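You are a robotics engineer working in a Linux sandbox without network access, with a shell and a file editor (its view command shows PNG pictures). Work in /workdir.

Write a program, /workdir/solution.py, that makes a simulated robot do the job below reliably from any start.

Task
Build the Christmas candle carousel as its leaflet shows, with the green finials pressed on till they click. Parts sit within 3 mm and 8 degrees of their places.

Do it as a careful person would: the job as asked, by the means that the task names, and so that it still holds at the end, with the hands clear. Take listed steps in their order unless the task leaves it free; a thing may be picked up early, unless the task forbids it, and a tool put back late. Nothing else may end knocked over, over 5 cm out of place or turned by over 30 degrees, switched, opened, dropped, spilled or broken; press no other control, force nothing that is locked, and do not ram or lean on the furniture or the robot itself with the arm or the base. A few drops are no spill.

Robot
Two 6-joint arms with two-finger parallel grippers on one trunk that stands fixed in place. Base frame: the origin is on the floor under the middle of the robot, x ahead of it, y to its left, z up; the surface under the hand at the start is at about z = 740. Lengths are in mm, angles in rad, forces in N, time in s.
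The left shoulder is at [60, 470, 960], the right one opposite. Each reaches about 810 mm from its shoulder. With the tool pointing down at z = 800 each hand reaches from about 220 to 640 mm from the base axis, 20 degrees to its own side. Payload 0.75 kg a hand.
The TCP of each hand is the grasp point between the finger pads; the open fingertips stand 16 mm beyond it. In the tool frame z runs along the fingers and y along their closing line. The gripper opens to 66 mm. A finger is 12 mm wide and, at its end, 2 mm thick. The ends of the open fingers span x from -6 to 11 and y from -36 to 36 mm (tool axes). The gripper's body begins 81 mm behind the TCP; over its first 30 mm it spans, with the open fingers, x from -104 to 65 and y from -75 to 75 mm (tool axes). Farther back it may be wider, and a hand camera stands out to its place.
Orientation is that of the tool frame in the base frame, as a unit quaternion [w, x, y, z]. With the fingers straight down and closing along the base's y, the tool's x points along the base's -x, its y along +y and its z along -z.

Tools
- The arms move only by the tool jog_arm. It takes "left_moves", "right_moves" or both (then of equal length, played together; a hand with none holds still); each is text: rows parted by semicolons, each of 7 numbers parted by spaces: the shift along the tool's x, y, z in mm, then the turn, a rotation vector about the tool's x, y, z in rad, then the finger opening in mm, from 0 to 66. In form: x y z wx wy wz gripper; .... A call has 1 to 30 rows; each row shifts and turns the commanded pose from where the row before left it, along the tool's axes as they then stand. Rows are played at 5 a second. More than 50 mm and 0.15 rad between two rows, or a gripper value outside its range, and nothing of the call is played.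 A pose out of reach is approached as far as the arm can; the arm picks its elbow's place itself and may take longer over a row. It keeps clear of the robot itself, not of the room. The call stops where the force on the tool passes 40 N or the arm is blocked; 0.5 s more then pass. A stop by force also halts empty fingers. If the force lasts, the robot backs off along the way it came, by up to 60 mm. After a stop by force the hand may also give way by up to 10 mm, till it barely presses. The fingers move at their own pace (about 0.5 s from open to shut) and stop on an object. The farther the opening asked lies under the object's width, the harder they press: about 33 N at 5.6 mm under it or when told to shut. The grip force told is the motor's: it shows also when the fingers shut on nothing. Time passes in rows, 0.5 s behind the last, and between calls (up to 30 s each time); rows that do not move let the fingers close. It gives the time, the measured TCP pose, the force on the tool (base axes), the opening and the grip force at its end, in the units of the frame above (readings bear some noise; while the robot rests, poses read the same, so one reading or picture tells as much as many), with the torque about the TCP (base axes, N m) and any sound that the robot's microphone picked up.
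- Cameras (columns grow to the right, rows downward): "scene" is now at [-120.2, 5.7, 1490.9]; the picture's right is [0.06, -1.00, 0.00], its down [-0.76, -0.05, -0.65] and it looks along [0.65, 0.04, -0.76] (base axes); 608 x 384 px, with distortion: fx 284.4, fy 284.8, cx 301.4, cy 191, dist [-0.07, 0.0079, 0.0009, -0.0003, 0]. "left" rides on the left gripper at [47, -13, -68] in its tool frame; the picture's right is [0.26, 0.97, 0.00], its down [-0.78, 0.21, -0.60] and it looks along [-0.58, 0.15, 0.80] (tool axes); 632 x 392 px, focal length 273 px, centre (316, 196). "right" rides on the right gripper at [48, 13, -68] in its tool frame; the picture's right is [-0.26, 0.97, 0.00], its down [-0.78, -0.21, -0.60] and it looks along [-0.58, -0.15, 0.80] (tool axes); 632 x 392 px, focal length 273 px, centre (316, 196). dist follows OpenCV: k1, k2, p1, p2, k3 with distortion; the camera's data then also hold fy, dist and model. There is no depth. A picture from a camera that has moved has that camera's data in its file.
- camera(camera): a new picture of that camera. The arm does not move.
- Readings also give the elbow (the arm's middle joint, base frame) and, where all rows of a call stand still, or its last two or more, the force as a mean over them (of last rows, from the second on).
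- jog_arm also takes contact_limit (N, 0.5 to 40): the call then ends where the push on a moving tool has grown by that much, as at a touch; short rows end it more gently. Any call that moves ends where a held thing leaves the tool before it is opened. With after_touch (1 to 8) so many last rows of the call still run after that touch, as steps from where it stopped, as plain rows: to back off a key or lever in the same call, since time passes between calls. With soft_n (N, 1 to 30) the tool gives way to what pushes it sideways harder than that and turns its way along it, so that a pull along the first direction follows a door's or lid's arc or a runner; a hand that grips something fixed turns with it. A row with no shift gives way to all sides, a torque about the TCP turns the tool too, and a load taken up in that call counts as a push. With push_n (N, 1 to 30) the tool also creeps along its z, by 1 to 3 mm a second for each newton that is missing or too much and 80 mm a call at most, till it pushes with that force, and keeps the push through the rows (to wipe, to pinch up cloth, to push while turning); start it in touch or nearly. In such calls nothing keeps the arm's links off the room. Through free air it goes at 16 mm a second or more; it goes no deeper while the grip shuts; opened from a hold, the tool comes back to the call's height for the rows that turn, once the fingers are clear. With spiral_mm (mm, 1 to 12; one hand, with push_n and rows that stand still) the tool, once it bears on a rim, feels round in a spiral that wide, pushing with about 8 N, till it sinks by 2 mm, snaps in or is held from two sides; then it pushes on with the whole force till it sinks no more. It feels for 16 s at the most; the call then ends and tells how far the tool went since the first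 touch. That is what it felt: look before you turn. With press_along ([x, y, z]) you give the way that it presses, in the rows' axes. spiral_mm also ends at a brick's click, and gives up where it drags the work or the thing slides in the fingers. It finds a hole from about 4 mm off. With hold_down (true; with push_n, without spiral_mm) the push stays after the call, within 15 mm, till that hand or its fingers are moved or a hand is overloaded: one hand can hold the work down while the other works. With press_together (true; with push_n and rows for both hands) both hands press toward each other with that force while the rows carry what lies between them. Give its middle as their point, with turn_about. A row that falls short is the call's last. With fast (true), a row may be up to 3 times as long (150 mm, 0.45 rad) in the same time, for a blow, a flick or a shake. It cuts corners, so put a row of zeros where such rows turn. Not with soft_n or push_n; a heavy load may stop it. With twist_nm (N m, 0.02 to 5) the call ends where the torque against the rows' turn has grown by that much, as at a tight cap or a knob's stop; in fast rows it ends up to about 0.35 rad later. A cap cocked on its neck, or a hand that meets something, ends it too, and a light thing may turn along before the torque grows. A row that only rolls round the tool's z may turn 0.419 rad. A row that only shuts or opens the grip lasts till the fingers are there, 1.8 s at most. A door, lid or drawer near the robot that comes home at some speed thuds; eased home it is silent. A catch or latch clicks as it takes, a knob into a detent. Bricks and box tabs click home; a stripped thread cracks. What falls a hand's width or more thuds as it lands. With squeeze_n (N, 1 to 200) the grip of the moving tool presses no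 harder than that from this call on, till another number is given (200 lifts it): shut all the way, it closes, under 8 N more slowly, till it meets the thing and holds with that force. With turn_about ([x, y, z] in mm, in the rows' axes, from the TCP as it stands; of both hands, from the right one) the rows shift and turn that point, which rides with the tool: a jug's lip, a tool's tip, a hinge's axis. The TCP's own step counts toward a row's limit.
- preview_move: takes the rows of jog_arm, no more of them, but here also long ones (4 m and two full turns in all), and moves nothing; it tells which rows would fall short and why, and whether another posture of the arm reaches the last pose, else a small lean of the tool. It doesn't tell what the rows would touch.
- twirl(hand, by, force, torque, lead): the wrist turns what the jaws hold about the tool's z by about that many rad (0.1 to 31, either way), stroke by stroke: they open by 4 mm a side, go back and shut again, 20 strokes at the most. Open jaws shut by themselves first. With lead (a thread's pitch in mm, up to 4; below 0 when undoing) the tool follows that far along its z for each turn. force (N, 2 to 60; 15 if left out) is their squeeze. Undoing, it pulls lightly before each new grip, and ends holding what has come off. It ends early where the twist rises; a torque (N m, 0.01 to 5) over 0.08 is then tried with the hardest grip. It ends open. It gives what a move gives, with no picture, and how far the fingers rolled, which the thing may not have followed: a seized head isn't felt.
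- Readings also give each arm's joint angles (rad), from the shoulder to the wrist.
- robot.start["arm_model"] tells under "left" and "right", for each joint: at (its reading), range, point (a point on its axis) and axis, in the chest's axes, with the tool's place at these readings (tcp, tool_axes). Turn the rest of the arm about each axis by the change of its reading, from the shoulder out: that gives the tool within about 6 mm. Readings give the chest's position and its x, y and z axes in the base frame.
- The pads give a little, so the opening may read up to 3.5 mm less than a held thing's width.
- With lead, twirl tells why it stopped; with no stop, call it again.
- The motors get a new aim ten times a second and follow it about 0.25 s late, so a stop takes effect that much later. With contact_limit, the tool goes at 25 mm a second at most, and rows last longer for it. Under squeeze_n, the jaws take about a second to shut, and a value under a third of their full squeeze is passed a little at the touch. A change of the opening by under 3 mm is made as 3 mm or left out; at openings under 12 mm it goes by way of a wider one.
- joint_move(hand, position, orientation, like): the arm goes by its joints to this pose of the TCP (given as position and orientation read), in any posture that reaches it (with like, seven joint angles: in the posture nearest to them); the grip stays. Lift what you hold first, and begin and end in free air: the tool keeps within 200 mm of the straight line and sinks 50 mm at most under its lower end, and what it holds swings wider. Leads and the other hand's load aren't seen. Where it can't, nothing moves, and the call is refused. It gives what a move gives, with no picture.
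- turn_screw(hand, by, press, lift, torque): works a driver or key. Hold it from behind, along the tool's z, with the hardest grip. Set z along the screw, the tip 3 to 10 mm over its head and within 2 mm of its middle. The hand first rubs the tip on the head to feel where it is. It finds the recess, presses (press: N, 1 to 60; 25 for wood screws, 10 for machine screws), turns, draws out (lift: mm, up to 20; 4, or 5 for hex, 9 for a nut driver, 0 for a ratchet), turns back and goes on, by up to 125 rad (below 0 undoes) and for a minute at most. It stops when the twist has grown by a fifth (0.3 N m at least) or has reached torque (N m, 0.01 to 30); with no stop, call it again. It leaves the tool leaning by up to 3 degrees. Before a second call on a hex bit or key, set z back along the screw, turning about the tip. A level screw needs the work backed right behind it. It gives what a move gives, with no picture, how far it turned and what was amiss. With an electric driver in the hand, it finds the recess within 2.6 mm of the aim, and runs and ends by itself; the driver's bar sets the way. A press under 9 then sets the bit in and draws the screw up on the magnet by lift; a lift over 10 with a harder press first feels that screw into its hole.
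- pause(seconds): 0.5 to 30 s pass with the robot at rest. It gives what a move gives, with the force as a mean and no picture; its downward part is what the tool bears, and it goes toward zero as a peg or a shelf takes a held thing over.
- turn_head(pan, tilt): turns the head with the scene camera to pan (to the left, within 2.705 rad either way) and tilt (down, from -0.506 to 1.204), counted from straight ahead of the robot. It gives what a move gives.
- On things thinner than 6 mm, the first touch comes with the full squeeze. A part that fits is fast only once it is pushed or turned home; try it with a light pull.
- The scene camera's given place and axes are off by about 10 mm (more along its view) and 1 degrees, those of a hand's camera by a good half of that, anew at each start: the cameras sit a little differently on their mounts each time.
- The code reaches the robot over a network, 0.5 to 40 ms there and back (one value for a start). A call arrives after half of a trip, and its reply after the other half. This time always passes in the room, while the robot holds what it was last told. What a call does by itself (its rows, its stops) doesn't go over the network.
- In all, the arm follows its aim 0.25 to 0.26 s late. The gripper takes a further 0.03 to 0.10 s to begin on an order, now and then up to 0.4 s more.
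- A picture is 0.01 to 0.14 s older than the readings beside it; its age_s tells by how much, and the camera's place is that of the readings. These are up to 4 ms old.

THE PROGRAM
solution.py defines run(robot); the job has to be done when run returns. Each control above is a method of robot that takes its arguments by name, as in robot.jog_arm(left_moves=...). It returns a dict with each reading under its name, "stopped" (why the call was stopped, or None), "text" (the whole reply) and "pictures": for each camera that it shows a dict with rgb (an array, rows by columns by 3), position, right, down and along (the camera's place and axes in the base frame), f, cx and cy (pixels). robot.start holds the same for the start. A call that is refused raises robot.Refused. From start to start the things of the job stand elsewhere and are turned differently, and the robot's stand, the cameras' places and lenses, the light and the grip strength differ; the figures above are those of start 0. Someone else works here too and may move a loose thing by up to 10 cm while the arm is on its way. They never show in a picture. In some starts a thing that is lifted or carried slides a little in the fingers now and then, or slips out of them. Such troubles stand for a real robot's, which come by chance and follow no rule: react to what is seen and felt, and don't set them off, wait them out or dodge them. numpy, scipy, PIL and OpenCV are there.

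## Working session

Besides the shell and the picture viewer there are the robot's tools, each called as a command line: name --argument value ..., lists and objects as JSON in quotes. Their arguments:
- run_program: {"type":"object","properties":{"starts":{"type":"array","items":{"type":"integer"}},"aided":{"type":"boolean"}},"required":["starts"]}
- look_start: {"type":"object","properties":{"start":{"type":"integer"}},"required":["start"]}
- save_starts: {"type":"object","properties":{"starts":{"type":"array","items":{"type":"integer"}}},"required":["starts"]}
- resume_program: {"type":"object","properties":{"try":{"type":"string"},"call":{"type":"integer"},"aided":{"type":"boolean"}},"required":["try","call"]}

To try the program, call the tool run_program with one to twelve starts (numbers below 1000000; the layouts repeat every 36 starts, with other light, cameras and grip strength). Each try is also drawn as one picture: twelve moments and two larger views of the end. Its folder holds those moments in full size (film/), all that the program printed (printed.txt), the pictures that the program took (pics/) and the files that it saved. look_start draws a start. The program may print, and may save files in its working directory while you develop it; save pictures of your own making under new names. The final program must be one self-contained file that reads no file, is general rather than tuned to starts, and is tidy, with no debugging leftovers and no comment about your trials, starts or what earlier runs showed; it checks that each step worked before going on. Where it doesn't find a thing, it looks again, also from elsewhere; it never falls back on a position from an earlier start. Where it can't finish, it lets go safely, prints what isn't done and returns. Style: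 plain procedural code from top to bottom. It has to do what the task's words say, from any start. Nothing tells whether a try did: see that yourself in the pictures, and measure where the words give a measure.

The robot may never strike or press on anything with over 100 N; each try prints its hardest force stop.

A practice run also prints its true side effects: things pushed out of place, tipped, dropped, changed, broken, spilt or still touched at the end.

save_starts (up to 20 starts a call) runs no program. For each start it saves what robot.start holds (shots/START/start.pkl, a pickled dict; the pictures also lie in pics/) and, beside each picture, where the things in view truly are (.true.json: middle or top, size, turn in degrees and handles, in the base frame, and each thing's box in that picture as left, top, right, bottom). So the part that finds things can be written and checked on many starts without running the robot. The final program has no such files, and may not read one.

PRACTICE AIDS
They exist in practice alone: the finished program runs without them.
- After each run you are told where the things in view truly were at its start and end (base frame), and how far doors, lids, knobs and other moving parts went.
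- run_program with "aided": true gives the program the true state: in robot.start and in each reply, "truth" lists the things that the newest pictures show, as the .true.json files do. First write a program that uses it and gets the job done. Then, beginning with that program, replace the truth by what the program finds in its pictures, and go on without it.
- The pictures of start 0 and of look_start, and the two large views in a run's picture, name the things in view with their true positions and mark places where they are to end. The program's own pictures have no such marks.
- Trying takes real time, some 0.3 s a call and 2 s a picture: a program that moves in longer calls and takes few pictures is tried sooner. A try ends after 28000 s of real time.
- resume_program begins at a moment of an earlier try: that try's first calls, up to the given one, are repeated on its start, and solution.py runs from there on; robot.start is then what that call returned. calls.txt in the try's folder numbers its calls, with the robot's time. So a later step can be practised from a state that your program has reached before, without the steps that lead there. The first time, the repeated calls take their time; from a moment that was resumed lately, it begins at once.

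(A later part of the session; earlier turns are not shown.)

```bash
cd /workdir && ls && ls src dev && wc -l src/* && cat src/a_geom.py src/d_arm.py src/e_clear.py
```

```text
build.py
dev
lg
old
pics
runs
shots
solution.py
src
start0
tmp
dev:
basecams.pkl
common.py
draw.py
ed.py
g_arm.py
g_arm2.py
g_arm3.py
g_base.py
g_candle.py
g_fing.py
g_fing2.py
g_fing3.py
g_fing4.py
g_hand.py
g_intr.py
g_parts.py
g_parts2.py
g_rotor.py
g_small.py
g_small2.py
g_small3.py
hooks.py
mock.py
resume.py
show.py
t_bias.py
t_block.py
t_boards.py
t_cal.py
t_calls.py
t_cand.py
t_col.py
t_col2.py
t_col3.py
t_dbg.py
t_far.py
t_far2.py
t_find.py
t_hand.py
t_hunt.py
t_jam.py
t_jm.py
t_joints.py
t_knob.py
t_moved.py
t_plan.py
t_rect.py
t_refuse.py
t_route.py
t_scene.py
t_seat.py
t_stat.py
t_stiff.py
t_when.py
x_post.py
x_small.py
x_survey.py

src:
a_geom.py
b_shapes.py
c_vision.py
d_arm.py
e_clear.py
f_move.py
g_look.py
h_find.py
i_calibrate.py
j_plan.py
k_skills.py
z_main.py
   110 src/a_geom.py
    94 src/b_shapes.py
   277 src/c_vision.py
    88 src/d_arm.py
    91 src/e_clear.py
   179 src/f_move.py
    86 src/g_look.py
   316 src/h_find.py
   141 src/i_calibrate.py
   233 src/j_plan.py
   218 src/k_skills.py
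   218 src/z_main.py
  2051 total
"""Builds the candle carousel in the leaflet's order: platform, singers, pillars, cross, finials, candles, rotor.

All things are found by laying their known shapes on the edges in the pictures. The arms are calibrated against the
carousel's base. One hand sets a part while the other hand's camera watches, so that part and seat are seen from two
sides. Lengths are in mm, angles in rad, poses are 4 by 4 matrices.
"""
from contextlib import suppress
from itertools import combinations

import cv2
import numpy as np
from scipy.optimize import least_squares
from scipy.spatial import ConvexHull
from scipy.spatial.transform import Rotation


class Trouble(Exception):
    """A step did not work."""


# ---------------------------------------------------------------- poses

def length(v):
    return np.linalg.norm(v, axis=-1)


def unit(v):
    return np.asarray(v, float) / np.maximum(length(v), 1e-12)[..., None]


def wrap(a, period=2 * np.pi):
    return (a + period / 2) % period - period / 2


def angle(a, b):
    return np.arccos(np.clip((unit(a) * unit(b)).sum(-1), -1, 1))


def shift(position):
    position = np.asarray(position, float)
    T = np.tile(np.eye(4), position.shape[:-1] + (1, 1))
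    T[..., :3, 3] = position
    return T


def rise(height):
    return shift(np.multiply.outer(height, [0, 0, 1]))


def hinge(axis, a):
    i, j = (axis + 1) % 3, (axis + 2) % 3
    T = np.tile(np.eye(4), np.shape(a) + (1, 1))
    T[..., i, i] = T[..., j, j] = np.cos(a)
    T[..., j, i], T[..., i, j] = np.sin(a), -np.sin(a)
    return T


def rx(a):
    return hinge(0, a)


def ry(a):
    return hinge(1, a)


def rz(a):
    return hinge(2, a)


def twist(x):
    """The pose that a shift and a rotation vector make."""
    T = shift(x[:3])
    T[:3, :3] = cv2.Rodrigues(np.array(x[3:], float))[0]
    return T


def inverse(T):
    return np.linalg.inv(T)


def between(A, B):
    """Shift and rotation vector, in the axes of A, that lead from pose A to pose B."""
    D = inverse(A) @ B
    return np.concatenate([D[..., :3, 3], Rotation.from_matrix(D[..., :3, :3]).as_rotvec()], -1)


def apply(T, points):
    points = np.asarray(points, float)
    return points @ np.swapaxes(T[..., :3, :3], -1, -2) + (T[..., None, :3, 3] if points.ndim > 1 else T[..., :3, 3])


def heading(v):
    return np.arctan2(v[..., 1], v[..., 0])


def lean(T):
    return np.arccos(np.clip(T[..., 2, 2], -1, 1))


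def grid(*values):
    """All combinations of the values, one in a row."""
    return np.stack(np.meshgrid(*values, indexing='ij'), -1).reshape(-1, len(values)).astype(float)


def around(count, period=2 * np.pi):
    return np.arange(count) * period / count


def ring(radius, count, first=0.0):
    return radius * np.c_[np.cos(first + around(count)), np.sin(first + around(count))]
# ---------------------------------------------------------------- the arms' geometry

UPPER_ARM, FOREARM, HAND = np.array([59.55, 0, 300]), 300.0, 199.75
LOWEST = np.array([-2.0, -1.8, 0.04, -3.05, -1.83, -3.05])
HIGHEST = np.array([2.0, 1.25, 2.85, 3.05, 2.2, 3.05])
PARKED = np.array([0.0, -0.75, 2.0, 0.0, 1.6, 0.0])
POINTING_DOWN = ry(np.pi)
GIVE = np.array([0, 5, 2.5, 15, 9.5, 0]) * 1e-6  # rad for each N mm on a joint
ARMS, THINGS, SURROUNDINGS, SOUNDS = [], [], [], []


def make_arm(robot, name, side):
    mount = shift([48.8, -12.5 * side, -67.7]) @ rz(-0.26 * side) @ ry(-0.638) @ rz(np.pi / 2)
    return dict(robot=robot, name=name, side=side, shoulder=np.array([60, 470.0 * side, 960]), mount=mount,
                tint=np.ones(3), footing=np.eye(4), offsets=np.zeros(6), flange=np.eye(4), trim=np.eye(4), fixes=[],
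                command=None, opening=66.0, held=None)


def other_arm(arm):
    return ARMS[arm is ARMS[0]]


def links(arm, q):
    """Poses of shoulder, elbow, wrist and tool at the joint angles q."""
    q = np.moveaxis(np.asarray(q, float), -1, 0)
    shoulder = shift(arm['shoulder']) @ rz(q[0]) @ ry(q[1])
    elbow = shoulder @ shift(UPPER_ARM) @ ry(q[2])
    wrist = elbow @ rise(FOREARM) @ rz(q[3]) @ ry(q[4])
    return shoulder, elbow, wrist, wrist @ rise(HAND) @ rz(q[5])


def tool_at(arm, q):
    """Where the calibrated tool is when the joints read q."""
    return arm['trim'] @ arm['footing'] @ links(arm, q + arm['offsets'])[3] @ arm['flange']


def joints_for(arm, T, bent):
    """Joint readings that bring the tool to T with the wrist bent this way (1 or -1); the arm is straight if T is
    out of reach."""
    T = inverse(arm['trim'] @ arm['footing']) @ T @ inverse(arm['flange'])
    wrist = T[..., :3, 3] - HAND * T[..., :3, 2] - arm['shoulder']
    upper, kink = length(UPPER_ARM), np.arctan2(UPPER_ARM[0], UPPER_ARM[2])
    bend = np.arccos(np.clip((length(wrist) ** 2 - upper ** 2 - FOREARM ** 2) / (2 * upper * FOREARM), -1, 1))
    pitch = (np.arctan2(length(wrist[..., :2]), wrist[..., 2])
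             - np.arctan2(FOREARM * np.sin(bend), upper + FOREARM * np.cos(bend)))
    rest = ry(-pitch - bend) @ rz(-heading(wrist)) @ T
    return np.stack([heading(wrist), pitch - kink, bend + kink,
                     np.arctan2(bent * rest[..., 1, 2], bent * rest[..., 0, 2]), bent * lean(rest),
                     np.arctan2(bent * rest[..., 2, 1], -bent * rest[..., 2, 0])], -1) - arm['offsets']


def wrist_bent(arm, q):
    return np.sign(q[..., 4] + arm['offsets'][4])


def strain(arm, q, steering=True):
    """A cost of joint angles, endless where they are of no use. Steering needs a bent wrist."""
    margin = np.minimum(q - LOWEST, HIGHEST - q).min(-1)
    bend, wrist = q[..., 2] - 0.2, np.abs(q[..., 4] + arm['offsets'][4]) if steering else 1.0
    cost = (3 * np.maximum(0.25 - margin, 0) + 2 * np.maximum(0.6 - bend, 0) + 4 * np.maximum(0.55 - wrist, 0)
            + 0.1 * q[..., 3] ** 2 + 0.03 * q[..., 5] ** 2)
    return np.where((margin > 0.07) & (bend > 0.27) & (wrist > 0.3), cost, np.inf)


def joint_lines(arm, q):
    """A point on each joint's axis, and the axes."""
    shoulder, elbow, wrist, tool = (T[:3] for T in links(arm, q))
    return (np.array([shoulder[:, 3]] * 2 + [elbow[:, 3]] + [wrist[:, 3]] * 3),
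            np.array([(0, 0, 1), shoulder[:, 1], elbow[:, 1], elbow[:, 2], wrist[:, 1], tool[:, 2]]))


def levers(arm, q, point=(0, 0, 0)):
    """How far a point of the tool moves for a turn of each joint."""
    places, axes = joint_lines(arm, q)
    return np.cross(axes, apply(links(arm, q)[3], point) - places)


def play_of(arm, q):
    """How far each joint's command lies off its reading under the arm's weight, and the friction's share to
    either side of that."""
    places, axes = joint_lines(arm, q)
    torque = np.zeros(6)
    for mass, middle, joints in ((0.8, places[3] + 90 * axes[5], 6), (0.75, (places[2] + places[3]) / 2, 3),
                                 (0.8, 0.3 * places[1] + 0.7 * places[2], 2)):
        torque[:joints] += (np.cross(middle - places[:joints], [0, 0, -0.00981 * mass]) * axes[:joints]).sum(1)
    sag = [0, -4.3, 0, 0, -0.3, 0] - torque * [0, 2.85, 1.45, 13, 6, 0]
    friction = [2.3, 10.2, 4.0, 2.1, 2.8, 1.8] + np.abs(torque) * [0, 1.4, 0, 0, 0, 0]
    return sag / 1000, friction / 1000
# ---------------------------------------------------------------- keeping clear of things

def hand_balls():
    """Balls (x, y, z, radius) that fill the shut hand, and for each the side of the finger that it is on."""
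    balls = []
    for z, count in ((15.1, 4), (13, 4), (10, 3), (6, 3), (1, 3), (-5, 3), (-13, 3), (-23, 3), (-35, 3), (-52, 3)):
        radius = min(0.8 + 0.24 * (FINGERTIP - z), 13)
        half = min(4.8 + 0.33 * (FINGERTIP - z), 26) - 0.8 * radius
        balls += [(PAD_X + x, side * radius, z, radius, side)
                  for x in np.linspace(-half, half, count) for side in (-1, 1)]
    balls += [(x, y, -85, 16, 0) for x, y in grid((-16, 14), np.linspace(-62, 62, 7))]
    balls += [(-6, 0, -120, 33, 0), (-6, 0, -145, 33, 0), (-55, 0, -116, 27, 0), (-82, 0, -116, 29, 0),
              (57, 0, -82, 27, 0), (0, 0, -170, 42, 0), (0, 0, -200, 45, 0)]
    return np.array(balls)[:, :4], np.array(balls)[:, 4]


HAND_BALLS, FINGER_SIDES = hand_balls()


def balls_of(shape):
    """Balls that roughly fill a part."""
    balls = []
    for x, y, half_x, half_y, radius, bottom, top in shape['bulk']:
        if radius > 20:
            balls += [(*place, (bottom + top) / 2, 9) for place in ring(radius - 8, 20)]
        elif radius > 0:
            inset = min(radius, (top - bottom) / 2)
            balls += [(x, y, z, radius) for z in np.linspace(bottom + inset, top - inset, int((top - bottom) / 11) + 1)]
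    return np.array(balls)


def arm_balls(arm, q, width, load=None):
    """Middles and radii of balls that fill hand, forearm and load, and how unsure the place of each is."""
    local, sides = HAND_BALLS, FINGER_SIDES
    doubt = np.clip(1 + (FINGERTIP - local[:, 2]) / 100, 1, 3)
    if load is not None:
        balls = balls_of(load['shape'])
        local = np.r_[local, np.c_[apply(load['T'], balls[:, :3]), balls[:, 3]]]
        doubt, sides = np.r_[doubt, np.ones(len(balls))], np.r_[sides, np.zeros(len(balls))]
    tool = tool_at(arm, q)
    hand = apply(tool, local[:, :3]) + np.multiply.outer(width, sides / 2)[..., None] * tool[..., None, :3, 1]
    forearm = apply(links(arm, q + arm['offsets'])[1], grid([0], [0], [0, 70, 130, 190, 245]))
    return np.concatenate([hand, forearm], -2), np.r_[local[:, 3], [42] * 5], np.r_[doubt, [3] * 5]


def distances(points, things, beyond=np.inf):
    """Distances from points to the bulk of the things; those past beyond are not worked out."""
    flat = points.reshape(-1, 3).astype(np.float32)
    nearest = np.broadcast_to(beyond, points.shape[:-1]).astype(np.float32).ravel()
    squares = (flat ** 2).sum(1)
    for thing in things:
        T, shape = world(thing).astype(np.float32), thing['shape']
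        middle = apply(T, shape['middle']).astype(np.float32)
        near = np.nonzero(squares - flat @ (2 * middle) + middle @ middle < (nearest + float(shape['reach'])) ** 2)[0]
        if len(near):
            px, py, pz = T[:3, :3].T @ (flat[near] - T[:3, 3]).T
            least = nearest[near]
            for x, y, half_x, half_y, radius, bottom, top in shape['bulk'].tolist():
                dx, dy = np.maximum(np.abs(px - x) - half_x, 0), np.maximum(np.abs(py - y) - half_y, 0)
                out, up = np.sqrt(dx * dx + dy * dy) - radius, np.maximum(bottom - pz, pz - top)
                least = np.minimum(least, np.sqrt(np.maximum(out, 0) ** 2 + np.maximum(up, 0) ** 2))
            nearest[near] = least
    return nearest.reshape(points.shape[:-1])


def room(arm, q, width, things, load=None, enough=8.0, sway=0.0):
    """The least gap between the arm at q and the things, in mm at the fingertips; other parts need more, and so does
    an arm that sways."""
    middles, radii, doubt = arm_balls(arm, q, width, load)
    doubt = doubt + sway
    return ((distances(middles, things, radii + enough * doubt) - radii) / doubt).min(-1)


HAND_BULK = make_shape(bulk=[(PAD_X, 0, 8, 40, 4, -10, 16), (0, 0, 20, 55, 6, -70, -10), (0, 0, 25, 70, 6, -100, -70),
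                             (-17, 0, 82, 22, 6, -138, -62), (0, 0, 0, 0, 45, -245, -100)])
FOREARM_BULK = make_shape(bulk=[(0, 0, 0, 0, 48, -45, 345)])


def arm_bulk(arm, q=None):
    q = arm['q'] if q is None else q
    return [node(tool_at(arm, q), HAND_BULK), node(links(arm, q)[1], FOREARM_BULK)]


def resting(*but):
    """The things that are in no hand, but for those given."""
    left_out = [arm['held'] for arm in ARMS] + list(but)
    return [thing for thing in THINGS if not among(thing, left_out)]


def obstacles(*but):
    return resting(*but) + SURROUNDINGS
```

```bash
cd /workdir && cat src/f_move.py src/j_plan.py
```

```text
# ---------------------------------------------------------------- moving the arms

def hear(reply):
    """Notes the readings of a reply. The position reads finer than the joints, so it corrects them."""
    for arm in ARMS:
        name, mirror = arm['name'], -arm['side']
        q = np.array(reply[name + '_joint angles'])[[0, 1, 3, 4, 5, 6]] * [mirror, 1, 1, mirror, 1, mirror]
        q += (reply[name + '_position'] - links(arm, q)[3][:3, 3]) @ np.linalg.pinv(levers(arm, q))
        arm.update(q=q, width=reply[name + '_gripper_width'], force=np.array(reply[name + '_contact_force']))
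    SOUNDS.extend((reply.get('heard') or '').replace(',', ' ').split())
    dbg(reply.get('heard') and ('HEARD', reply['heard']) or None)
    return reply


def joint_move(arm, command):
    """Sends the joints to a command; tells whether the robot took it."""
    T, mirror = links(arm, command)[3], -arm['side']
    try:
        reply = hear(arm['robot'].joint_move(
            hand=arm['name'], position=T[:3, 3].tolist(),
            orientation=np.roll(Rotation.from_matrix(T[:3, :3]).as_quat(), 1).tolist(),
            like=np.insert(command * [mirror, 1, 1, mirror, 1, mirror], 2, 0).tolist()))
    except arm['robot'].Refused as refusal:
        dbg('REFUSED', arm['name'], refusal, command)
        return False
    arm['command'] = command
    if reply['stopped'] or length(between(T, links(arm, arm['q'])[3]) * [1, 1, 1, 400, 400, 400]) > 90:
        dbg('JM STOPPED', reply['stopped'], arm['q'] - command)
        arm['command'] = None
        raise Trouble('the %s arm was stopped on its way' % arm['name'])
    return True


def jog(arm, rows, **options):
    text = ';'.join(' '.join('%.5f' % value for value in (*row, arm['opening'])) for row in rows)
    reply = hear(arm['robot'].jog_arm(**{arm['name'] + '_moves': text}, **options))
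    if reply['stopped'] or 'out of reach' in reply['text']:
        dbg('JOG', arm['name'], reply['stopped'], reply['text'][:300])
        arm['command'] = None
    return reply


def grip(arm, opening):
    arm['opening'] = float(opening)
    return jog(arm, np.zeros((2, 6)))


def steer(arm, commands, **options):
    """Leads the joints' command from where it is through these. Returns the last reply."""
    poses = links(arm, [arm['command'], *commands])[3]
    rows = []
    for start, end in zip(poses, poses[1:]):
        step = between(start, end)
        count = int(max(length(step[:3]) / 49, length(step[3:]) / 0.148)) + 1
        rows += [between(twist(step * k / count), twist(step * (k + 1) / count)) for k in range(count)]
    arm['command'] = commands[-1]
    for first in range(0, len(rows), 30):
        reply = jog(arm, rows[first:first + 30], **options)
        if arm['command'] is None:
            break
    return reply


def follow(arm, path, **options):
    """Leads the joints through the readings on a path, allowing for sag and friction. Returns the last reply."""
    if arm['command'] is None and not joint_move(arm, arm['q'] + play_of(arm, arm['q'])[0]):
        arm['command'] = arm['q']
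    commands, last = [arm['command']], arm['q']
    for q in path:
        sag, friction = play_of(arm, q)
        taut = np.clip(commands[-1] - last - sag, -friction, friction)
        moved = np.clip((q - last) / 0.0002, -1, 1)
        commands.append(q + sag + moved * friction + (1 - np.abs(moved)) * taut)
        last = q
    return steer(arm, commands[1:], **options)


def glide(arm, T, pace=8.0, **options):
    """Moves the tool straight to T, by so many mm a row."""
    start = tool_at(arm, arm['q'])
    step = between(start, T)
    count = int(max(length(step[:3]), 150 * length(step[3:])) / pace) + 2
    shares = np.arange(1, count + 1) / count
    poses = np.array([start @ twist(step * share) for share in 1.5 * shares - 0.5 * shares ** 2])
    path = joints_for(arm, poses, wrist_bent(arm, arm['q']))
    if np.abs(np.diff(np.r_[[arm['q']], path], axis=0)).max() > 0.6:
        raise Trouble('the wrist cannot follow')
    return follow(arm, path, **options)


def settle(arm, T, pace):
    """Glides to T and aims beyond it while the tool falls short; returns by how much it misses in the end."""
    aim = T
    for _ in range(3):
        glide(arm, aim, pace)
        miss = (T - tool_at(arm, arm['q']))[:3, 3]
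        dbg('  settle', miss)
        if arm['command'] is None or length(miss * [1, 1, 0.5]) < 1.1:
            break
        aim = shift(np.clip(0.4 * miss, -1, 1)) @ aim
    return length(miss)


def detours(arm, q):
    """Joint readings that have the hand ever farther up and away from where it is at q."""
    T, raising = tool_at(arm, q), np.array([0, -1, 0.25, 0, 0, 0])
    homeward = shift(70 * unit((arm['shoulder'] - T[:3, 3]) * [1, 1, 0]))
    moved = joints_for(arm, np.array([rise(60) @ T, rise(130) @ T, rise(40) @ T @ rise(-80), T @ rise(-90),
                                      homeward @ rise(30) @ T]), wrist_bent(arm, q))
    found = np.array([q + 0.15 * raising, *moved[:2], q + 0.35 * raising, *moved[2:], q + 0.6 * raising])
    return [q] + list(np.clip(found, LOWEST + 0.1, HIGHEST - 0.1))


def route(arm, goal, least_detour=0):
    """Joint readings to pass on a free way to the goal, or None if there is none."""
    things = obstacles() + arm_bulk(other_arm(arm))
    ends = np.array([arm['q'], goal])
    wanted = np.clip(0.7 * room(arm, ends, arm['width'], things, arm['held'], 14), 0.5, 10)
    outward, inward = detours(arm, arm['q']), detours(arm, goal)
    best, best_room = None, 0.3
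    for first, second in sorted(grid(*[range(least_detour, len(outward))] * 2).astype(int).tolist(), key=sum):
        stops = [outward[first]] * (first > 0) + [inward[second]] * (second > 0) + [goal]
        passed = np.concatenate([np.linspace(a, b, int(np.abs((b - a) * [3, 3, 2, 1, 1, 0.6]).max() / 0.04) + 2)[1:]
                                 for a, b in zip([arm['q']] + stops, stops)])
        away = np.abs(passed[:, None] - [*ends, *stops]) @ [550, 550, 400, 150, 200, 80]
        needed = np.clip(away[:, :2] / 8, wanted, 12).min(1)
        sway = np.clip(away.min(1, keepdims=True) / 80 - 0.5, 0, 1.5)
        least = (room(arm, passed, arm['width'], things, arm['held'], 14, sway) / needed).min()
        if least > best_room and min(q[2] for q in stops) > 0.4:
            best, best_room = stops, least
        if best_room >= 1:
            break
    dbg(best_room < 1 and ('route room', arm['name'], best_room, wanted))
    return best


def swing(arm, q, halvings=5):
    """Turns all joints evenly to q; tells whether they went. What the robot refuses as one joint move goes in rows
    or in halves."""
    sag, friction = play_of(arm, q)
    if joint_move(arm, q + sag + np.sign(q - arm['q']) * friction):
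        return True
    path = np.linspace(arm['q'], q, int(np.abs((q - arm['q']) * [3, 3, 2, 1, 1, 1]).max() / 0.08) + 3)
    if np.isinf(strain(arm, path)).any():
        return halvings and swing(arm, path.mean(0), halvings - 1) and swing(arm, q, halvings - 1)
    follow(arm, path[1:])
    if arm['command'] is None:
        raise Trouble('the %s arm was stopped on its way' % arm['name'])
    return np.abs(arm['q'] - q).max() < 0.05


def travel(arm, goal):
    """Moves the arm through free air to these joint readings."""
    for least_detour in (0, 1, 3, 5):
        stops = route(arm, goal, least_detour)
        if stops and all(swing(arm, q) for q in stops):
            arm['trim'] = np.eye(4)
            if length((tool_at(arm, arm['q']) - tool_at(arm, goal))[:3, 3]) > 9:
                dbg('ARRIVAL', arm['q'] - goal)
                swing(arm, goal)
                dbg('ARRIVAL then', arm['q'] - goal)
            return
    raise Trouble('there is no free way for the %s arm' % arm['name'])


def get_clear(arm):
    """Draws the hand a short way straight out from among the things, if it is that near them."""
    if room(arm, arm['q'], arm['width'], obstacles(), arm['held']) < 4:
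        T, up = tool_at(arm, arm['q']), np.array([0, 0, 1])
        ways = unit([up, -T[:3, 2], up - T[:3, 2], arm['shoulder'] - T[:3, 3]])
        q = joints_for(arm, shift(np.multiply.outer(range(4, 41, 4), ways)) @ T, wrist_bent(arm, arm['q']))
        gaps = room(arm, q, arm['width'], obstacles(), arm['held']) - np.isinf(strain(arm, q, steering=False))
        dbg('get clear', arm['name'], gaps.sum(0))
        glide(arm, shift(40 * ways[gaps.sum(0).argmax()]) @ T, 4.0)


def park(arm):
    if np.abs(arm['q'] - PARKED).max() > 0.1:
        travel(arm, PARKED)
# ---------------------------------------------------------------- choosing grasps and ways

def handling(gates, period, sides):
    """How a kind of part is handled. The gates are the heights over its seat at which it meets a hole or pin, and
    it fits again after a turn by the period. It is taken by its sides at (height, half width, how far the TCP stays
    short of its axis, least, best and most degrees between fingers and axis, cost)."""
    grasps = [(rise(height) @ ry(-np.radians(tilt)), short, 2 * radius, cost + abs(tilt - best) / 120)
              for height, radius, short, least, best, most, cost in sides for tilt in np.arange(least, most + 1, 7.5)]
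    places, short, widths, costs = map(np.array, zip(*grasps))
    return dict(gates=gates, period=period, widths=widths, costs=costs,
                grasps=places @ POINTING_DOWN @ shift([-PAD_X, 0, 0]) @ rise(-short))


ANY_TURN, TURNS, BACK_OFF, STAGE_COST = 1e-6, 48, 45.0, 1.5
FAILED_HOLDS = []
HANDLING = dict(
    platform=handling([11], 2 * np.pi / 3, [(62, 6.85, 6, 30, 35, 70, 0), (40, 6.85, 6, 37.5, 45, 60, 0.1)]),
    singer=handling([9.4], ANY_TURN, [(18, 8.9, 6, -60, 25, 75, 0), (18, 8.9, 10.5, -120, 25, 150, 0.3),
                                      (8, 9.2, 10.5, 60, 90, 180, 0.8), (46, 5.6, 11, -90, 25, 120, 1.2)]),
    pillar=handling([11], ANY_TURN, [(88, 8.4, 5, -60, 20, 90, 0), (78, 8.3, 11, 45, 60, 120, 0.8)]),
    cross=handling([56.4, 17.5], np.pi / 2, [(16.5, 12.5, 10, -45, 0, 45, 0)]),
    finial=handling([10], ANY_TURN, [(7.5, 8.3, 10, -60, 0, 75, 0), (8, 8.3, 12, -120, 0, 180, 0.3)]),
    candle=handling([12.2], ANY_TURN, [(57, 7, 8, -60, 20, 90, 0), (47, 7, 12, 45, 60, 120, 0.8)]),
    rotor=handling([15], np.pi / 4, [(26, 8.9, 10, -45, 0, 45, 0)]),
    cup=handling([], 2 * np.pi, [(8, 10.2, 12, -30, 0, 30, 0)]),
    lump=handling([], 2 * np.pi, [(6.5, half, 12, -30, 0, 30, half / 40) for half in (9, 12, 19, 25)]),
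    knob=handling([], ANY_TURN, [(30.8, 0, 6, 74, 74, 74, 0), (30.8, 0, 6, -70, -70, -70, 0.2), (23.4, 0, 16, 0, 0, 0, 0.6)]))


def facing(T, like, period):
    """The pose T, turned about its axis by so many periods that it is most like the other."""
    D = inverse(T) @ like
    a = np.arctan2(D[1, 0] - D[0, 1], D[0, 0] + D[1, 1])
    return T @ rz(a - wrap(a, period))


def seats(kind):
    """Where the parts of a kind belong."""
    base, gates = the('base'), HANDLING[kind]['gates']
    if kind == 'platform':
        leftward = heading(apply(inverse(world(base)), ARMS[0]['shoulder']))
        return [node(rise(38.2) @ rz(leftward - wrap(leftward, np.pi / 6)), None, base, gates=gates)]
    if kind == 'cross':
        return [node(rise(131.6) @ rz(np.pi / 4), None, base, gates=gates)]
    if kind == 'finial':
        return [node(rise(120.3), None, pillar, gates=gates) for pillar in every('pillar')]
    bearer, places, height = dict(singer=('platform', PEGS, 0), pillar=('base', SOCKETS, 20.1),
                                  candle=('base', CUPS, 19.3), rotor=('platform', [(0, 0)], 136))[kind]
    return [node(shift([x, y, height]), None, the(bearer), gates=gates) for x, y in places]


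def free_seats(kind):
    """The empty seats, the farthest from the rack's side first."""
    taken = [world(part) for part in in_place(kind)]
    free = [seat for seat in seats(kind) if all(length((T - world(seat))[:3, 3]) > 12 for T in taken)]
    return sorted(free, key=lambda seat: -length(world(seat)[:3, 3] - ARMS[0]['shoulder']))


def offset(part, place):
    """Shift and tilt of a part from a place."""
    return between(facing(world(place), world(part), HANDLING[part['kind']]['period']), world(part))


def sits(part, place):
    """Whether a part is at a place. A finial stands higher till it is pressed home."""
    off = offset(part, place)
    return length(off[:3] * [1, 1, 0.4 if part['kind'] == 'finial' else 1]) < 2.7 and length(off[3:5]) < 0.12


def headroom(place):
    """How far above a place a part is clear of it."""
    return max(place.get('gates', []) + [12]) + 16


def holds(part, place, ignored=()):
    """All ways to hold a part at a place: costs and openings by arm, bend of the wrist, turn and grasp."""
    about, T = HANDLING[part['kind']], world(place)
    for arm in ARMS:
        if arm['held'] is part:
            about = dict(about, grasps=inverse(part['T'])[None], widths=np.array([part['width']]), costs=np.zeros(1))
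    if about['period'] == ANY_TURN and lean(T) > 0.2:
        T = T @ rz(heading(T[2]))
    at = T @ rz(around(TURNS))[:, None] @ about['grasps']
    path = np.array([at, at @ rise(-0.3 * BACK_OFF), at @ rise(-BACK_OFF),
                     rise(0.4 * headroom(place)) @ at, rise(headroom(place)) @ at])
    if place is part and lean(T) > 0.2:
        path = rise(np.clip(sunk(part), -1, 5)) @ path
    things = obstacles(part, *ignored)
    tried = sum(1.5 * np.exp(-(((at - failed) * [2, 2, 2, 0.05]) ** 2).sum((2, 3))) for failed in FAILED_HOLDS)
    costs, openings = np.full((2, 2, 2) + at.shape[:2], np.inf)
    for a, b in np.ndindex(2, 2):
        q = joints_for(ARMS[a], path, 1 - 2 * b)
        cost = strain(ARMS[a], q).max(0) + about['costs'] + tried + 0.3 * b
        turn, grasp = np.nonzero((cost < 6) & (np.abs(q - q[0]).max((0, 3)) < 0.7) & (at[..., 2, 2] < -0.05))
        for gap in (2.5, 4.5, 8) if len(turn) else ():
            width = about['widths'][grasp] + 2 * gap
            clear = room(ARMS[a], q[0, turn, grasp], width, things)
            few = clear > 0.6
            clear[few] = np.minimum(clear[few], room(ARMS[a], q[1:, turn[few], grasp[few]], width[few], things).min(0))
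            total = np.where(clear > 0.6, cost[turn, grasp] + 2.5 / np.maximum(clear, 0.6) + 2 / gap - 0.5, np.inf)
            better = total < costs[a, b, turn, grasp]
            costs[a, b, turn[better], grasp[better]] = total[better]
            openings[a, b, turn[better], grasp[better]] = width[better]
    steps = max(round(about['period'] / (2 * np.pi) * TURNS), 1)
    alike = costs.reshape(2, -1, steps, len(about['grasps']))
    return dict(part=part, place=place, tools=at, widths=about['widths'], openings=openings, alike=alike,
                least=alike.min(1))


def best_hold(table, a, step, grasp):
    """The best of the holds for this arm and grasp that have the part turned by this step within its period."""
    b, turn = divmod(table['alike'][a, :, step, grasp].argmin() * table['least'].shape[1] + step, TURNS)
    dbg('hold', table['part']['kind'], ARMS[a]['name'], 'at', world(table['place'])[:3, 3].round(), 'lean %.0f' % np.degrees(lean(world(table['place']))), 'grasp', grasp, 'alpha %.0f' % np.degrees(angle(-table['tools'][turn, grasp][:3, 2], world(table['place'])[:3, 2])), 'bent', 1 - 2 * b, 'open', table['openings'][a, b, turn, grasp], 'cost', table['least'][a, step, grasp])
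    return dict(place=table['place'], tool=table['tools'][turn, grasp], bent=1 - 2 * b,
                width=table['widths'][grasp], opening=table['openings'][a, b, turn, grasp])


def carry_between(start, end):
    """The best way to take a part from one place to another: the arm, and a hold for each end."""
    choice = np.unravel_index((start['least'] + end['least']).argmin(), start['least'].shape)
    return ARMS[choice[0]], best_hold(start, *choice), best_hold(end, *choice)


def easiest(handles, extra=0, ignored=()):
    """The arm and the hold that take one of these handles most easily, each with its extra cost."""
    tables = [holds(handle, handle, ignored) for handle in handles]
    costs = np.array([table['least'].min() for table in tables]) + extra
    if np.isinf(costs.min()):
        raise Trouble('there is no room for the hand')
    return carry_between(*[tables[costs.argmin()]] * 2)[:2]


def stages(part):
    """Places where a part can be put down for a new grasp or for the other hand."""
    kind = part['kind']
    if kind == 'platform':
        return [part['home']] if 'home' in part else []
    if kind == 'pillar' or kind == 'candle' and not free_seats('finial'):
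        cups = [dict(cup, T=cup['T'] @ rise(1.2 * (kind == 'pillar')), gates=HANDLING[kind]['gates'])
                for cup in seats('candle')]
        return [cup for cup in cups if distances(apply(world(cup), [0, 0, 35]), resting(part)) > 8]
    corners = np.concatenate([apply(world(the(flat)), SHAPES[flat]['lines'][:, :3]) for flat in ('rack', 'board')])
    edges = ConvexHull(corners[:, :2]).equations
    places = grid(range(280, 600, 12), range(-300, 520, 12), [0])
    places = places[(places[:, :2] @ edges[:, :2].T + edges[:, 2]).max(1) < -15]
    places[:, 2] = floor_under(places)
    even = (floor_under(places[:, None] + np.c_[ring(32, 12), np.zeros(12)]) == places[:, 2:]).all(1)
    places = places[even & (distances(places, every('base')) > 40)]
    free = distances(places + [0, 0, 10], resting(part, *flat_things()) + SURROUNDINGS[1:], 110)
    merit = np.where(free > 45, free - 0.12 * length(places - heart(the('base'))), -np.inf)
    lying = [rz(a) @ ry(KINDS[kind]['tilts'][1]) for a in around(4)] if kind in ('singer', 'finial') else []
    found = []
    while np.isfinite(merit.max(initial=-np.inf)) and len(found) < 6 * (1 + len(lying)):
        best = places[merit.argmax()]
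        merit[length(places - best) < 85] = -np.inf
        found += [node(standing_on(kind, shift(best) @ stance, best[2]), gates=[]) for stance in [np.eye(4)] + lying]
    return found


def link_costs(starts, ends):
    return np.array([[(start['least'] + end['least']).min() for end in ends] for start in starts])


def stage_holds(part, away_from, by):
    """The holds at all stages for a part that are this far from those things."""
    taken = np.array([world(thing)[:3, 3] for thing in away_from])
    return [holds(make_thing(part['kind'], None), place) for place in stages(part)
            if length(taken - world(place)[:3, 3]).min() > by]


def plan(parts, seat):
    """The next carry on the best way of one of the parts to the seat, or None if there is no way."""
    nearest = min(parts, key=lambda part: length((world(part) - world(seat))[:3, 3]))
    starts, ends, rest = [holds(part, part) for part in parts], [holds(nearest, seat)], np.zeros(1)
    if link_costs(starts, ends).min() > 2 * STAGE_COST:
        ends += stage_holds(min(starts, key=lambda start: start['least'].min())['part'], parts, 45)
        onward, rest = link_costs(ends, ends) + STAGE_COST, np.r_[0, np.full(len(ends) - 1, np.inf)]
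        for _ in range(3):
            rest = np.minimum(rest, (onward + rest).min(1))
    total = link_costs(starts, ends) + rest
    first, second = np.unravel_index(total.argmin(), total.shape)
    dbg('plan', parts[0]['kind'], 'total', total.min(1), 'direct', total[:, 0], 'pick', np.array([s['least'].min() for s in starts]), 'seat', ends[0]['least'].min((1, 2)))
    return carry_between(starts[first], ends[second]) if np.isfinite(total.min()) else None


def plan_aside(parts, away_from):
    """The easiest carry of one of the parts to a stage away from those things, or None."""
    starts = [holds(part, part) for part in parts]
    pairs = [(start, end) for start in starts for end in stage_holds(start['part'], away_from, 100)]
    costs = [link_costs([start], [end]).min() + lean(world(end['place'])) for start, end in pairs]
    return carry_between(*pairs[np.argmin(costs)]) if np.isfinite(min(costs, default=np.inf)) else None


def plan_clearing(part):
    """A carry that takes a loose neighbour out of the way to a part, or None if that is of no use."""
    gap = lambda other: length((heart(other) - heart(part))[:2])
    near = sorted((other for other in resting(part) if other['kind'] in ('pillar', 'candle', 'singer', 'finial')
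                   and not other['seated'] and gap(other) < 130), key=gap)[:6]
    groups = [group for count in range(4) for group in combinations(near, count)]
    group = min(groups, key=lambda group: holds(part, part, group)['least'].min() + 2 * len(group))
    dbg('clearing', [(other['kind'], heart(other).round()) for other in group])
    return plan_aside(group, [part])


def plan_held(arm, seat):
    """A hold that puts the held part on a stage, or else just above one or on the seat."""
    a, part = int(arm is ARMS[1]), arm['held']
    flat = [place for place in stages(part) if not place['gates']]
    for places in (stages(part), [dict(place, T=rise(4) @ place['T']) for place in flat], seat,
                   [dict(place, T=rise(15) @ place['T']) for place in flat], [part['home']]):
        tables = [holds(part, place) for place in places]
        costs = [table['least'][a, 0, 0] for table in tables]
        if np.isfinite(min(costs, default=np.inf)):
            return best_hold(tables[np.argmin(costs)], a, 0, 0)
    raise Trouble('there is no place for the %s' % part['kind'])


def plan_drag(part):
    """The arm, the hold and the motion that draw a lying part away from what it touches."""
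    middle = apply(world(part), part['shape']['middle'])
    floor = floor_under(middle)
    arm, hold = easiest([node(inverse(world(part)) @ shift([*middle[:2] + aside, floor]), None, part, kind='lump')
                         for aside in np.r_[[(0, 0)], ring(4, 6)]], [0] + [0.7] * 6)
    near = [thing for thing in obstacles(part) if distances(np.r_[middle[:2], floor - 3], [thing]) > 0]
    moves = np.concatenate([np.c_[ring(way, 24), np.zeros(24)] for way in (1, 20, 40, 60)])
    passed = np.multiply.outer(np.linspace(0, 1, 7), moves)
    gaps = distances(middle + passed, near, 45)
    q = joints_for(arm, shift(passed) @ hold['tool'], hold['bent'])
    fine = ((room(arm, q, hold['opening'], near) > 0) & np.isfinite(strain(arm, q)) & (gaps > min(gaps[0, 0], 25) - 2)
            & (floor_under(middle + 1.5 * passed) == floor))
    cost = strain(arm, q[-1], steering=False) * 5 + 0.1 * length(moves) - gaps[-1]
    dbg('drag', part['kind'], middle, moves[np.where(fine.all(0), cost, np.inf).argmin()], fine.all(0).sum())
    return arm, hold, shift(moves[np.where(fine.all(0), cost, np.inf).argmin()])
```

```bash
cd /workdir && cat src/k_skills.py
```

```text
# ---------------------------------------------------------------- taking and setting parts

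def approach(arm, hold):
    """Brings the open fingers round the part, checking on the way that it is where it was seen."""
    part, views = hold['place'], []
    period, seen = HANDLING[part['kind']]['period'], world(part)
    watched = part if among(part, THINGS) else part['parent']
    park(other_arm(arm))
    grip(arm, hold['opening'])
    travel(arm, joints_for(arm, hold['tool'] @ rise(-BACK_OFF), hold['bent']))
    watched['sure'] = False
    for short in (20, 0):
        jog(arm, np.zeros((1, 6)))
        views.append(look(arm))
        fit(views, [watched], [loosely(watched, 1.2, 0.8, 0.02, 0.02)], backdrop(), (8, 5, 3, 2))
        pose = facing(world(part), seen, period)
        dbg('approach', part['kind'], support(views[-1:], watched), between(seen, pose))
        dbg_draw('approach', views[-1:], [watched])
        if support(views[-1:], watched) < 0.3 or length((pose - seen)[:3, 3]) > 4:
            back_off(arm, 25 - short)
            raise Trouble('the %s is not where it was' % part['kind'])
        miss = settle(arm, pose @ inverse(seen) @ hold['tool'] @ rise(-short), 4.0)
    if miss > 3.5:
        back_off(arm)
        raise Trouble('the fingers did not get round the %s' % part['kind'])


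def back_off(arm, by=BACK_OFF):
    glide(arm, tool_at(arm, arm['q']) @ rise(-by))


def check_grip(arm):
    part = arm['held']
    if arm['width'] < 4 or arm['width'] > part['width'] + 5:
        raise Trouble('the %s is not in the fingers' % part['kind'])


def pick(arm, hold):
    part = hold['place']
    approach(arm, hold)
    grip(arm, 0)
    part.setdefault('home', node(world(part), gates=HANDLING[part['kind']]['gates']))
    hang(part, node(tool_at(arm, arm['q'])), world(part))
    arm['held'] = part
    part.update(seated=False, width=hold['width'])
    dbg('gripped', arm['width'], hold['width'], part['T'][:3, 3])
    check_grip(arm)
    glide(arm, rise(headroom(part)) @ tool_at(arm, arm['q']), 5.0)
    check_grip(arm)


def drag(arm, hold, motion):
    """Grips a thing and slides it over what it rests on."""
    approach(arm, hold)
    grip(arm, 0)
    aim = goal = motion @ tool_at(arm, arm['q'])
    for _ in range(3):
        glide(arm, aim, 4.0)
        miss = between(tool_at(arm, arm['q']), goal)
        dbg('  drag miss', miss, arm['width'])
        aim = shift(np.clip(0.6 * goal[:3, :3] @ miss[:3], -3, 3) * [1, 1, 0]) @ aim
    thing = hold['place']['parent']
    hang(thing, None, motion @ world(thing))
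    grip(arm, hold['opening'])
    back_off(arm)


def post_watcher(arm, hold):
    """Sends the other hand to watch the place from the side; tells whether there was room for it."""
    at, place = hold['tool'], hold['place']
    stops = joints_for(arm, np.array([at, at @ rise(-BACK_OFF), rise(headroom(place) + 20) @ at]), hold['bent'])
    others = [bulk for q in stops for bulk in arm_bulk(arm, q)]
    middle = apply(world(place), arm['held']['shape']['middle'])
    nearest = 110 + arm['held']['shape']['reach']
    past_finger = 0.9 * (arm['held']['kind'] == 'finial')
    sideways = heading(at[:3, 1]) + grid((0, np.pi), (-past_finger, past_finger)).sum(1)
    try:
        travel(other_arm(arm), viewpoint(other_arm(arm), middle, nearest + np.array([0, 35, 70, 110, 160]), 0.5, sideways,
                                         others, [place['parent']], apply(world(place), [(0, 0, 12), (0, 0, 30)])))
    except Trouble:
        return False
    grip(other_arm(arm), 66)
    return True


def carousel():
    return [thing for thing in THINGS if among(the('base'), lineage(thing))]


def in_hand(part):
    """A held part with the spread of its pose, as fit wants it: it turns most easily between the pads."""
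    back = part['T'][:3, :3].T
    axes = np.block([[back, back @ np.cross(np.eye(3), part['T'][:3, 3] - [PAD_X, 0, 10]).T], [0 * back, back]])
    return part, axes @ np.diag(np.square([2, 1, 2, 0.03, 0.08, 0.03])) @ axes.T


def find_in_hand(views, part):
    """Finds how a part lies in the fingers after it has slid."""
    start, pads = part['T'], shift([PAD_X, 0, 10])
    trials = [(support(views, part) + 0.05, start)]
    for x, z, a in grid((-6, 0, 6), (-6, 0, 6), np.arange(-0.6, 0.7, 0.2)):
        part['T'] = pads @ ry(a) @ inverse(pads) @ shift([x, 0, z]) @ start
        fit(views, [part], [in_hand(part)], backdrop() + [part['parent']], (9, 6, 3, 2))
        trials.append((support(views, part) - 0.008 * length((part['T'] - start)[:3, 3]), part['T']))
    part['T'] = max(trials, key=lambda trial: trial[0])[1]
    dbg('in hand', trials[0][0], max(t[0] for t in trials[1:]), between(start, part['T']))


def measure(arms, part, place):
    """Fits the part and the place where it is to go to new pictures from these arms, the working one first."""
    views = [look(arm) for arm in arms]
    tools, held = [view['parent'] for view in views], arms[0]['held'] is part
    others = [thing for thing in carousel() if thing is not part]
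    for thing in others:
        if thing['seated']:
            home = facing(world(thing['seat']), world(thing), ANY_TURN)
            thing['T'] = thing['T'] @ twist(0.5 * between(world(thing), home))
    first = part['T']
    for attempt in range(4):
        before = part['T']
        free = [(tool, TOOL_DOUBT) for tool in tools] + [loosely(the('base'), 2, 0.1, 0.001, 0.02)]
        free += [loosely(thing, 0.6, 0.4, 0.006, 0.1) for thing in others if thing['kind'] in ('platform', 'pillar', 'cross')]
        free += [in_hand(part) if held else loosely(part, 2, 2, 0.04, 0.1)]
        fit(views, [part, tools[0]] + others, free, backdrop(), (9, 6, 4, 3, 2))
        if held and attempt == 0 and part['share'] < 0.6:
            find_in_hand(views, part)
        if length((part['T'] - before)[:3, 3]) < 1.2:
            break
    if place['parent'] is not None and the('base')['share'] < 0.5:
        raise Trouble('the base is not where it was')
    arms[0]['trim'] = tools[0]['T'] @ inverse(tool_at(arms[0], arms[0]['q'])) @ arms[0]['trim']
    dbg('measure', part['kind'], attempt, part['share'], 'base', the('base')['share'], 'shift', between(first, part['T']), 'off', offset(part, place), 'F', arms[0]['force'])
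    dbg_draw('measure', views, [part] + carousel())
    return views


def feel_way(arm, seated, start, gate, radius):
    """Lowers the tool through a gate, circling where the part first touches so that it does not stick on the rim."""
    heights = np.linspace(start, max(gate - 8, 1), 28 if radius else 8)
    circling = ring(radius, 7)[np.arange(len(heights)) % 7] * np.clip(2 - np.abs(heights - gate + 3.5) / 2, 0, 1)[:, None]
    follow(arm, joints_for(arm, shift(np.c_[circling, heights]) @ seated, wrist_bent(arm, arm['q'])))


def feed(arms, part, place):
    """Lowers the held part onto its place, lining it up before each gate."""
    arm, jams = arms[0], 0
    for _ in range(8 + 10 * len(place['gates'])):
        check_grip(arm)
        measure(arms, part, place)
        goal = facing(world(place), world(part), HANDLING[part['kind']]['period'])
        seated = goal @ inverse(part['T'])
        aside, height = length((world(part) - goal)[:2, 3]), (world(part) - goal)[2, 3]
        gate = max([gate for gate in place['gates'] if height > gate - 2.5 or aside > 4], default=0)
        if not gate and (place['gates'] or height < 11):
            glide(arm, rise(-1) @ seated, 2.5)
            dbg('down', (tool_at(arm, arm['q']) - seated)[:3, 3], arm['force'])
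            return goal
        if height < gate + 1:
            jams += 1
            glide(arm, rise(gate + 4 - height) @ tool_at(arm, arm['q']), 3.0)
            glide(arm, rise(gate + 8) @ seated, 3.0)
        elif height > gate + 11 or aside > 2.5:
            glide(arm, rise(gate + 5.5) @ seated, 3.0)
        else:
            feel_way(arm, seated, height - 0.5, gate, min(1.2 * jams, 2))
    raise Trouble('the %s does not go in' % part['kind'])


def set_down(arm, hold):
    """Carries the held part to its place and feeds it in, and looks whether it rests there."""
    part, place = arm['held'], hold['place']
    travel(arm, joints_for(arm, rise(headroom(place)) @ hold['tool'], hold['bent']))
    arms = [arm] + [other_arm(arm)] * post_watcher(arm, hold)
    let_go(arm, hold['opening'], place['parent'], feed(arms, part, place))
    views = measure(arms, part, place)
    part['sure'] = support(views, part) > 0.3 and sits(part, place)
    dbg('RESULT', part['kind'], part['sure'], support(views, part), offset(part, place))


def let_go(arm, opening, parent, T):
    hang(arm['held'], parent, T)
    arm['held'] = None
    grip(arm, opening)
    back_off(arm)


def clicks():
    """How many catches were heard to take and not to let go again."""
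    return SOUNDS.count('snap') + SOUNDS.count('click') - SOUNDS.count('pop')


def press(arm, T, point):
    """Pushes straight down with a point of the tool at T, ever harder, till it clicks. Each joint is sent as far
    beyond its place as it gives under the push, so that the hand does not wander off sideways."""
    aim, bent, before = T, wrist_bent(arm, arm['q']), clicks()
    for push in range(0, 34, 3):
        q = joints_for(arm, aim, bent)
        arms = -levers(arm, q, point)[:, 2]
        sag, friction = play_of(arm, q)
        steer(arm, [q + sag + push * arms * GIVE + friction * np.clip(arms / 50, -1, 1)])
        drift = apply(tool_at(arm, arm['q']), point) - apply(T, point)
        dbg('  press', push, drift, arm['force'], between(T, tool_at(arm, arm['q']))[3:] * 1e3)
        aim = shift(-drift * [0.6, 0.6, 0]) @ aim
        if clicks() > before or arm['command'] is None or length(drift) > 9:
            break


def press_home(finial):
    """Lays the fingers on the top of a finial that stands on its pin, and presses it home."""
    knob = node(rise(120.3), None, finial['parent'], kind='knob')
    arm, hold = easiest([knob], 0, [finial])
    FAILED_HOLDS.append(hold['tool'])
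    park(other_arm(arm))
    grip(arm, 4)
    travel(arm, joints_for(arm, rise(headroom(knob)) @ hold['tool'], hold['bent']))
    settle(arm, rise(6) @ hold['tool'], 4.0)
    press(arm, hold['tool'], apply(inverse(hold['tool']) @ world(knob), [0, 0, 24]))
    glide(arm, rise(headroom(knob)) @ hold['tool'], 4.0)
```

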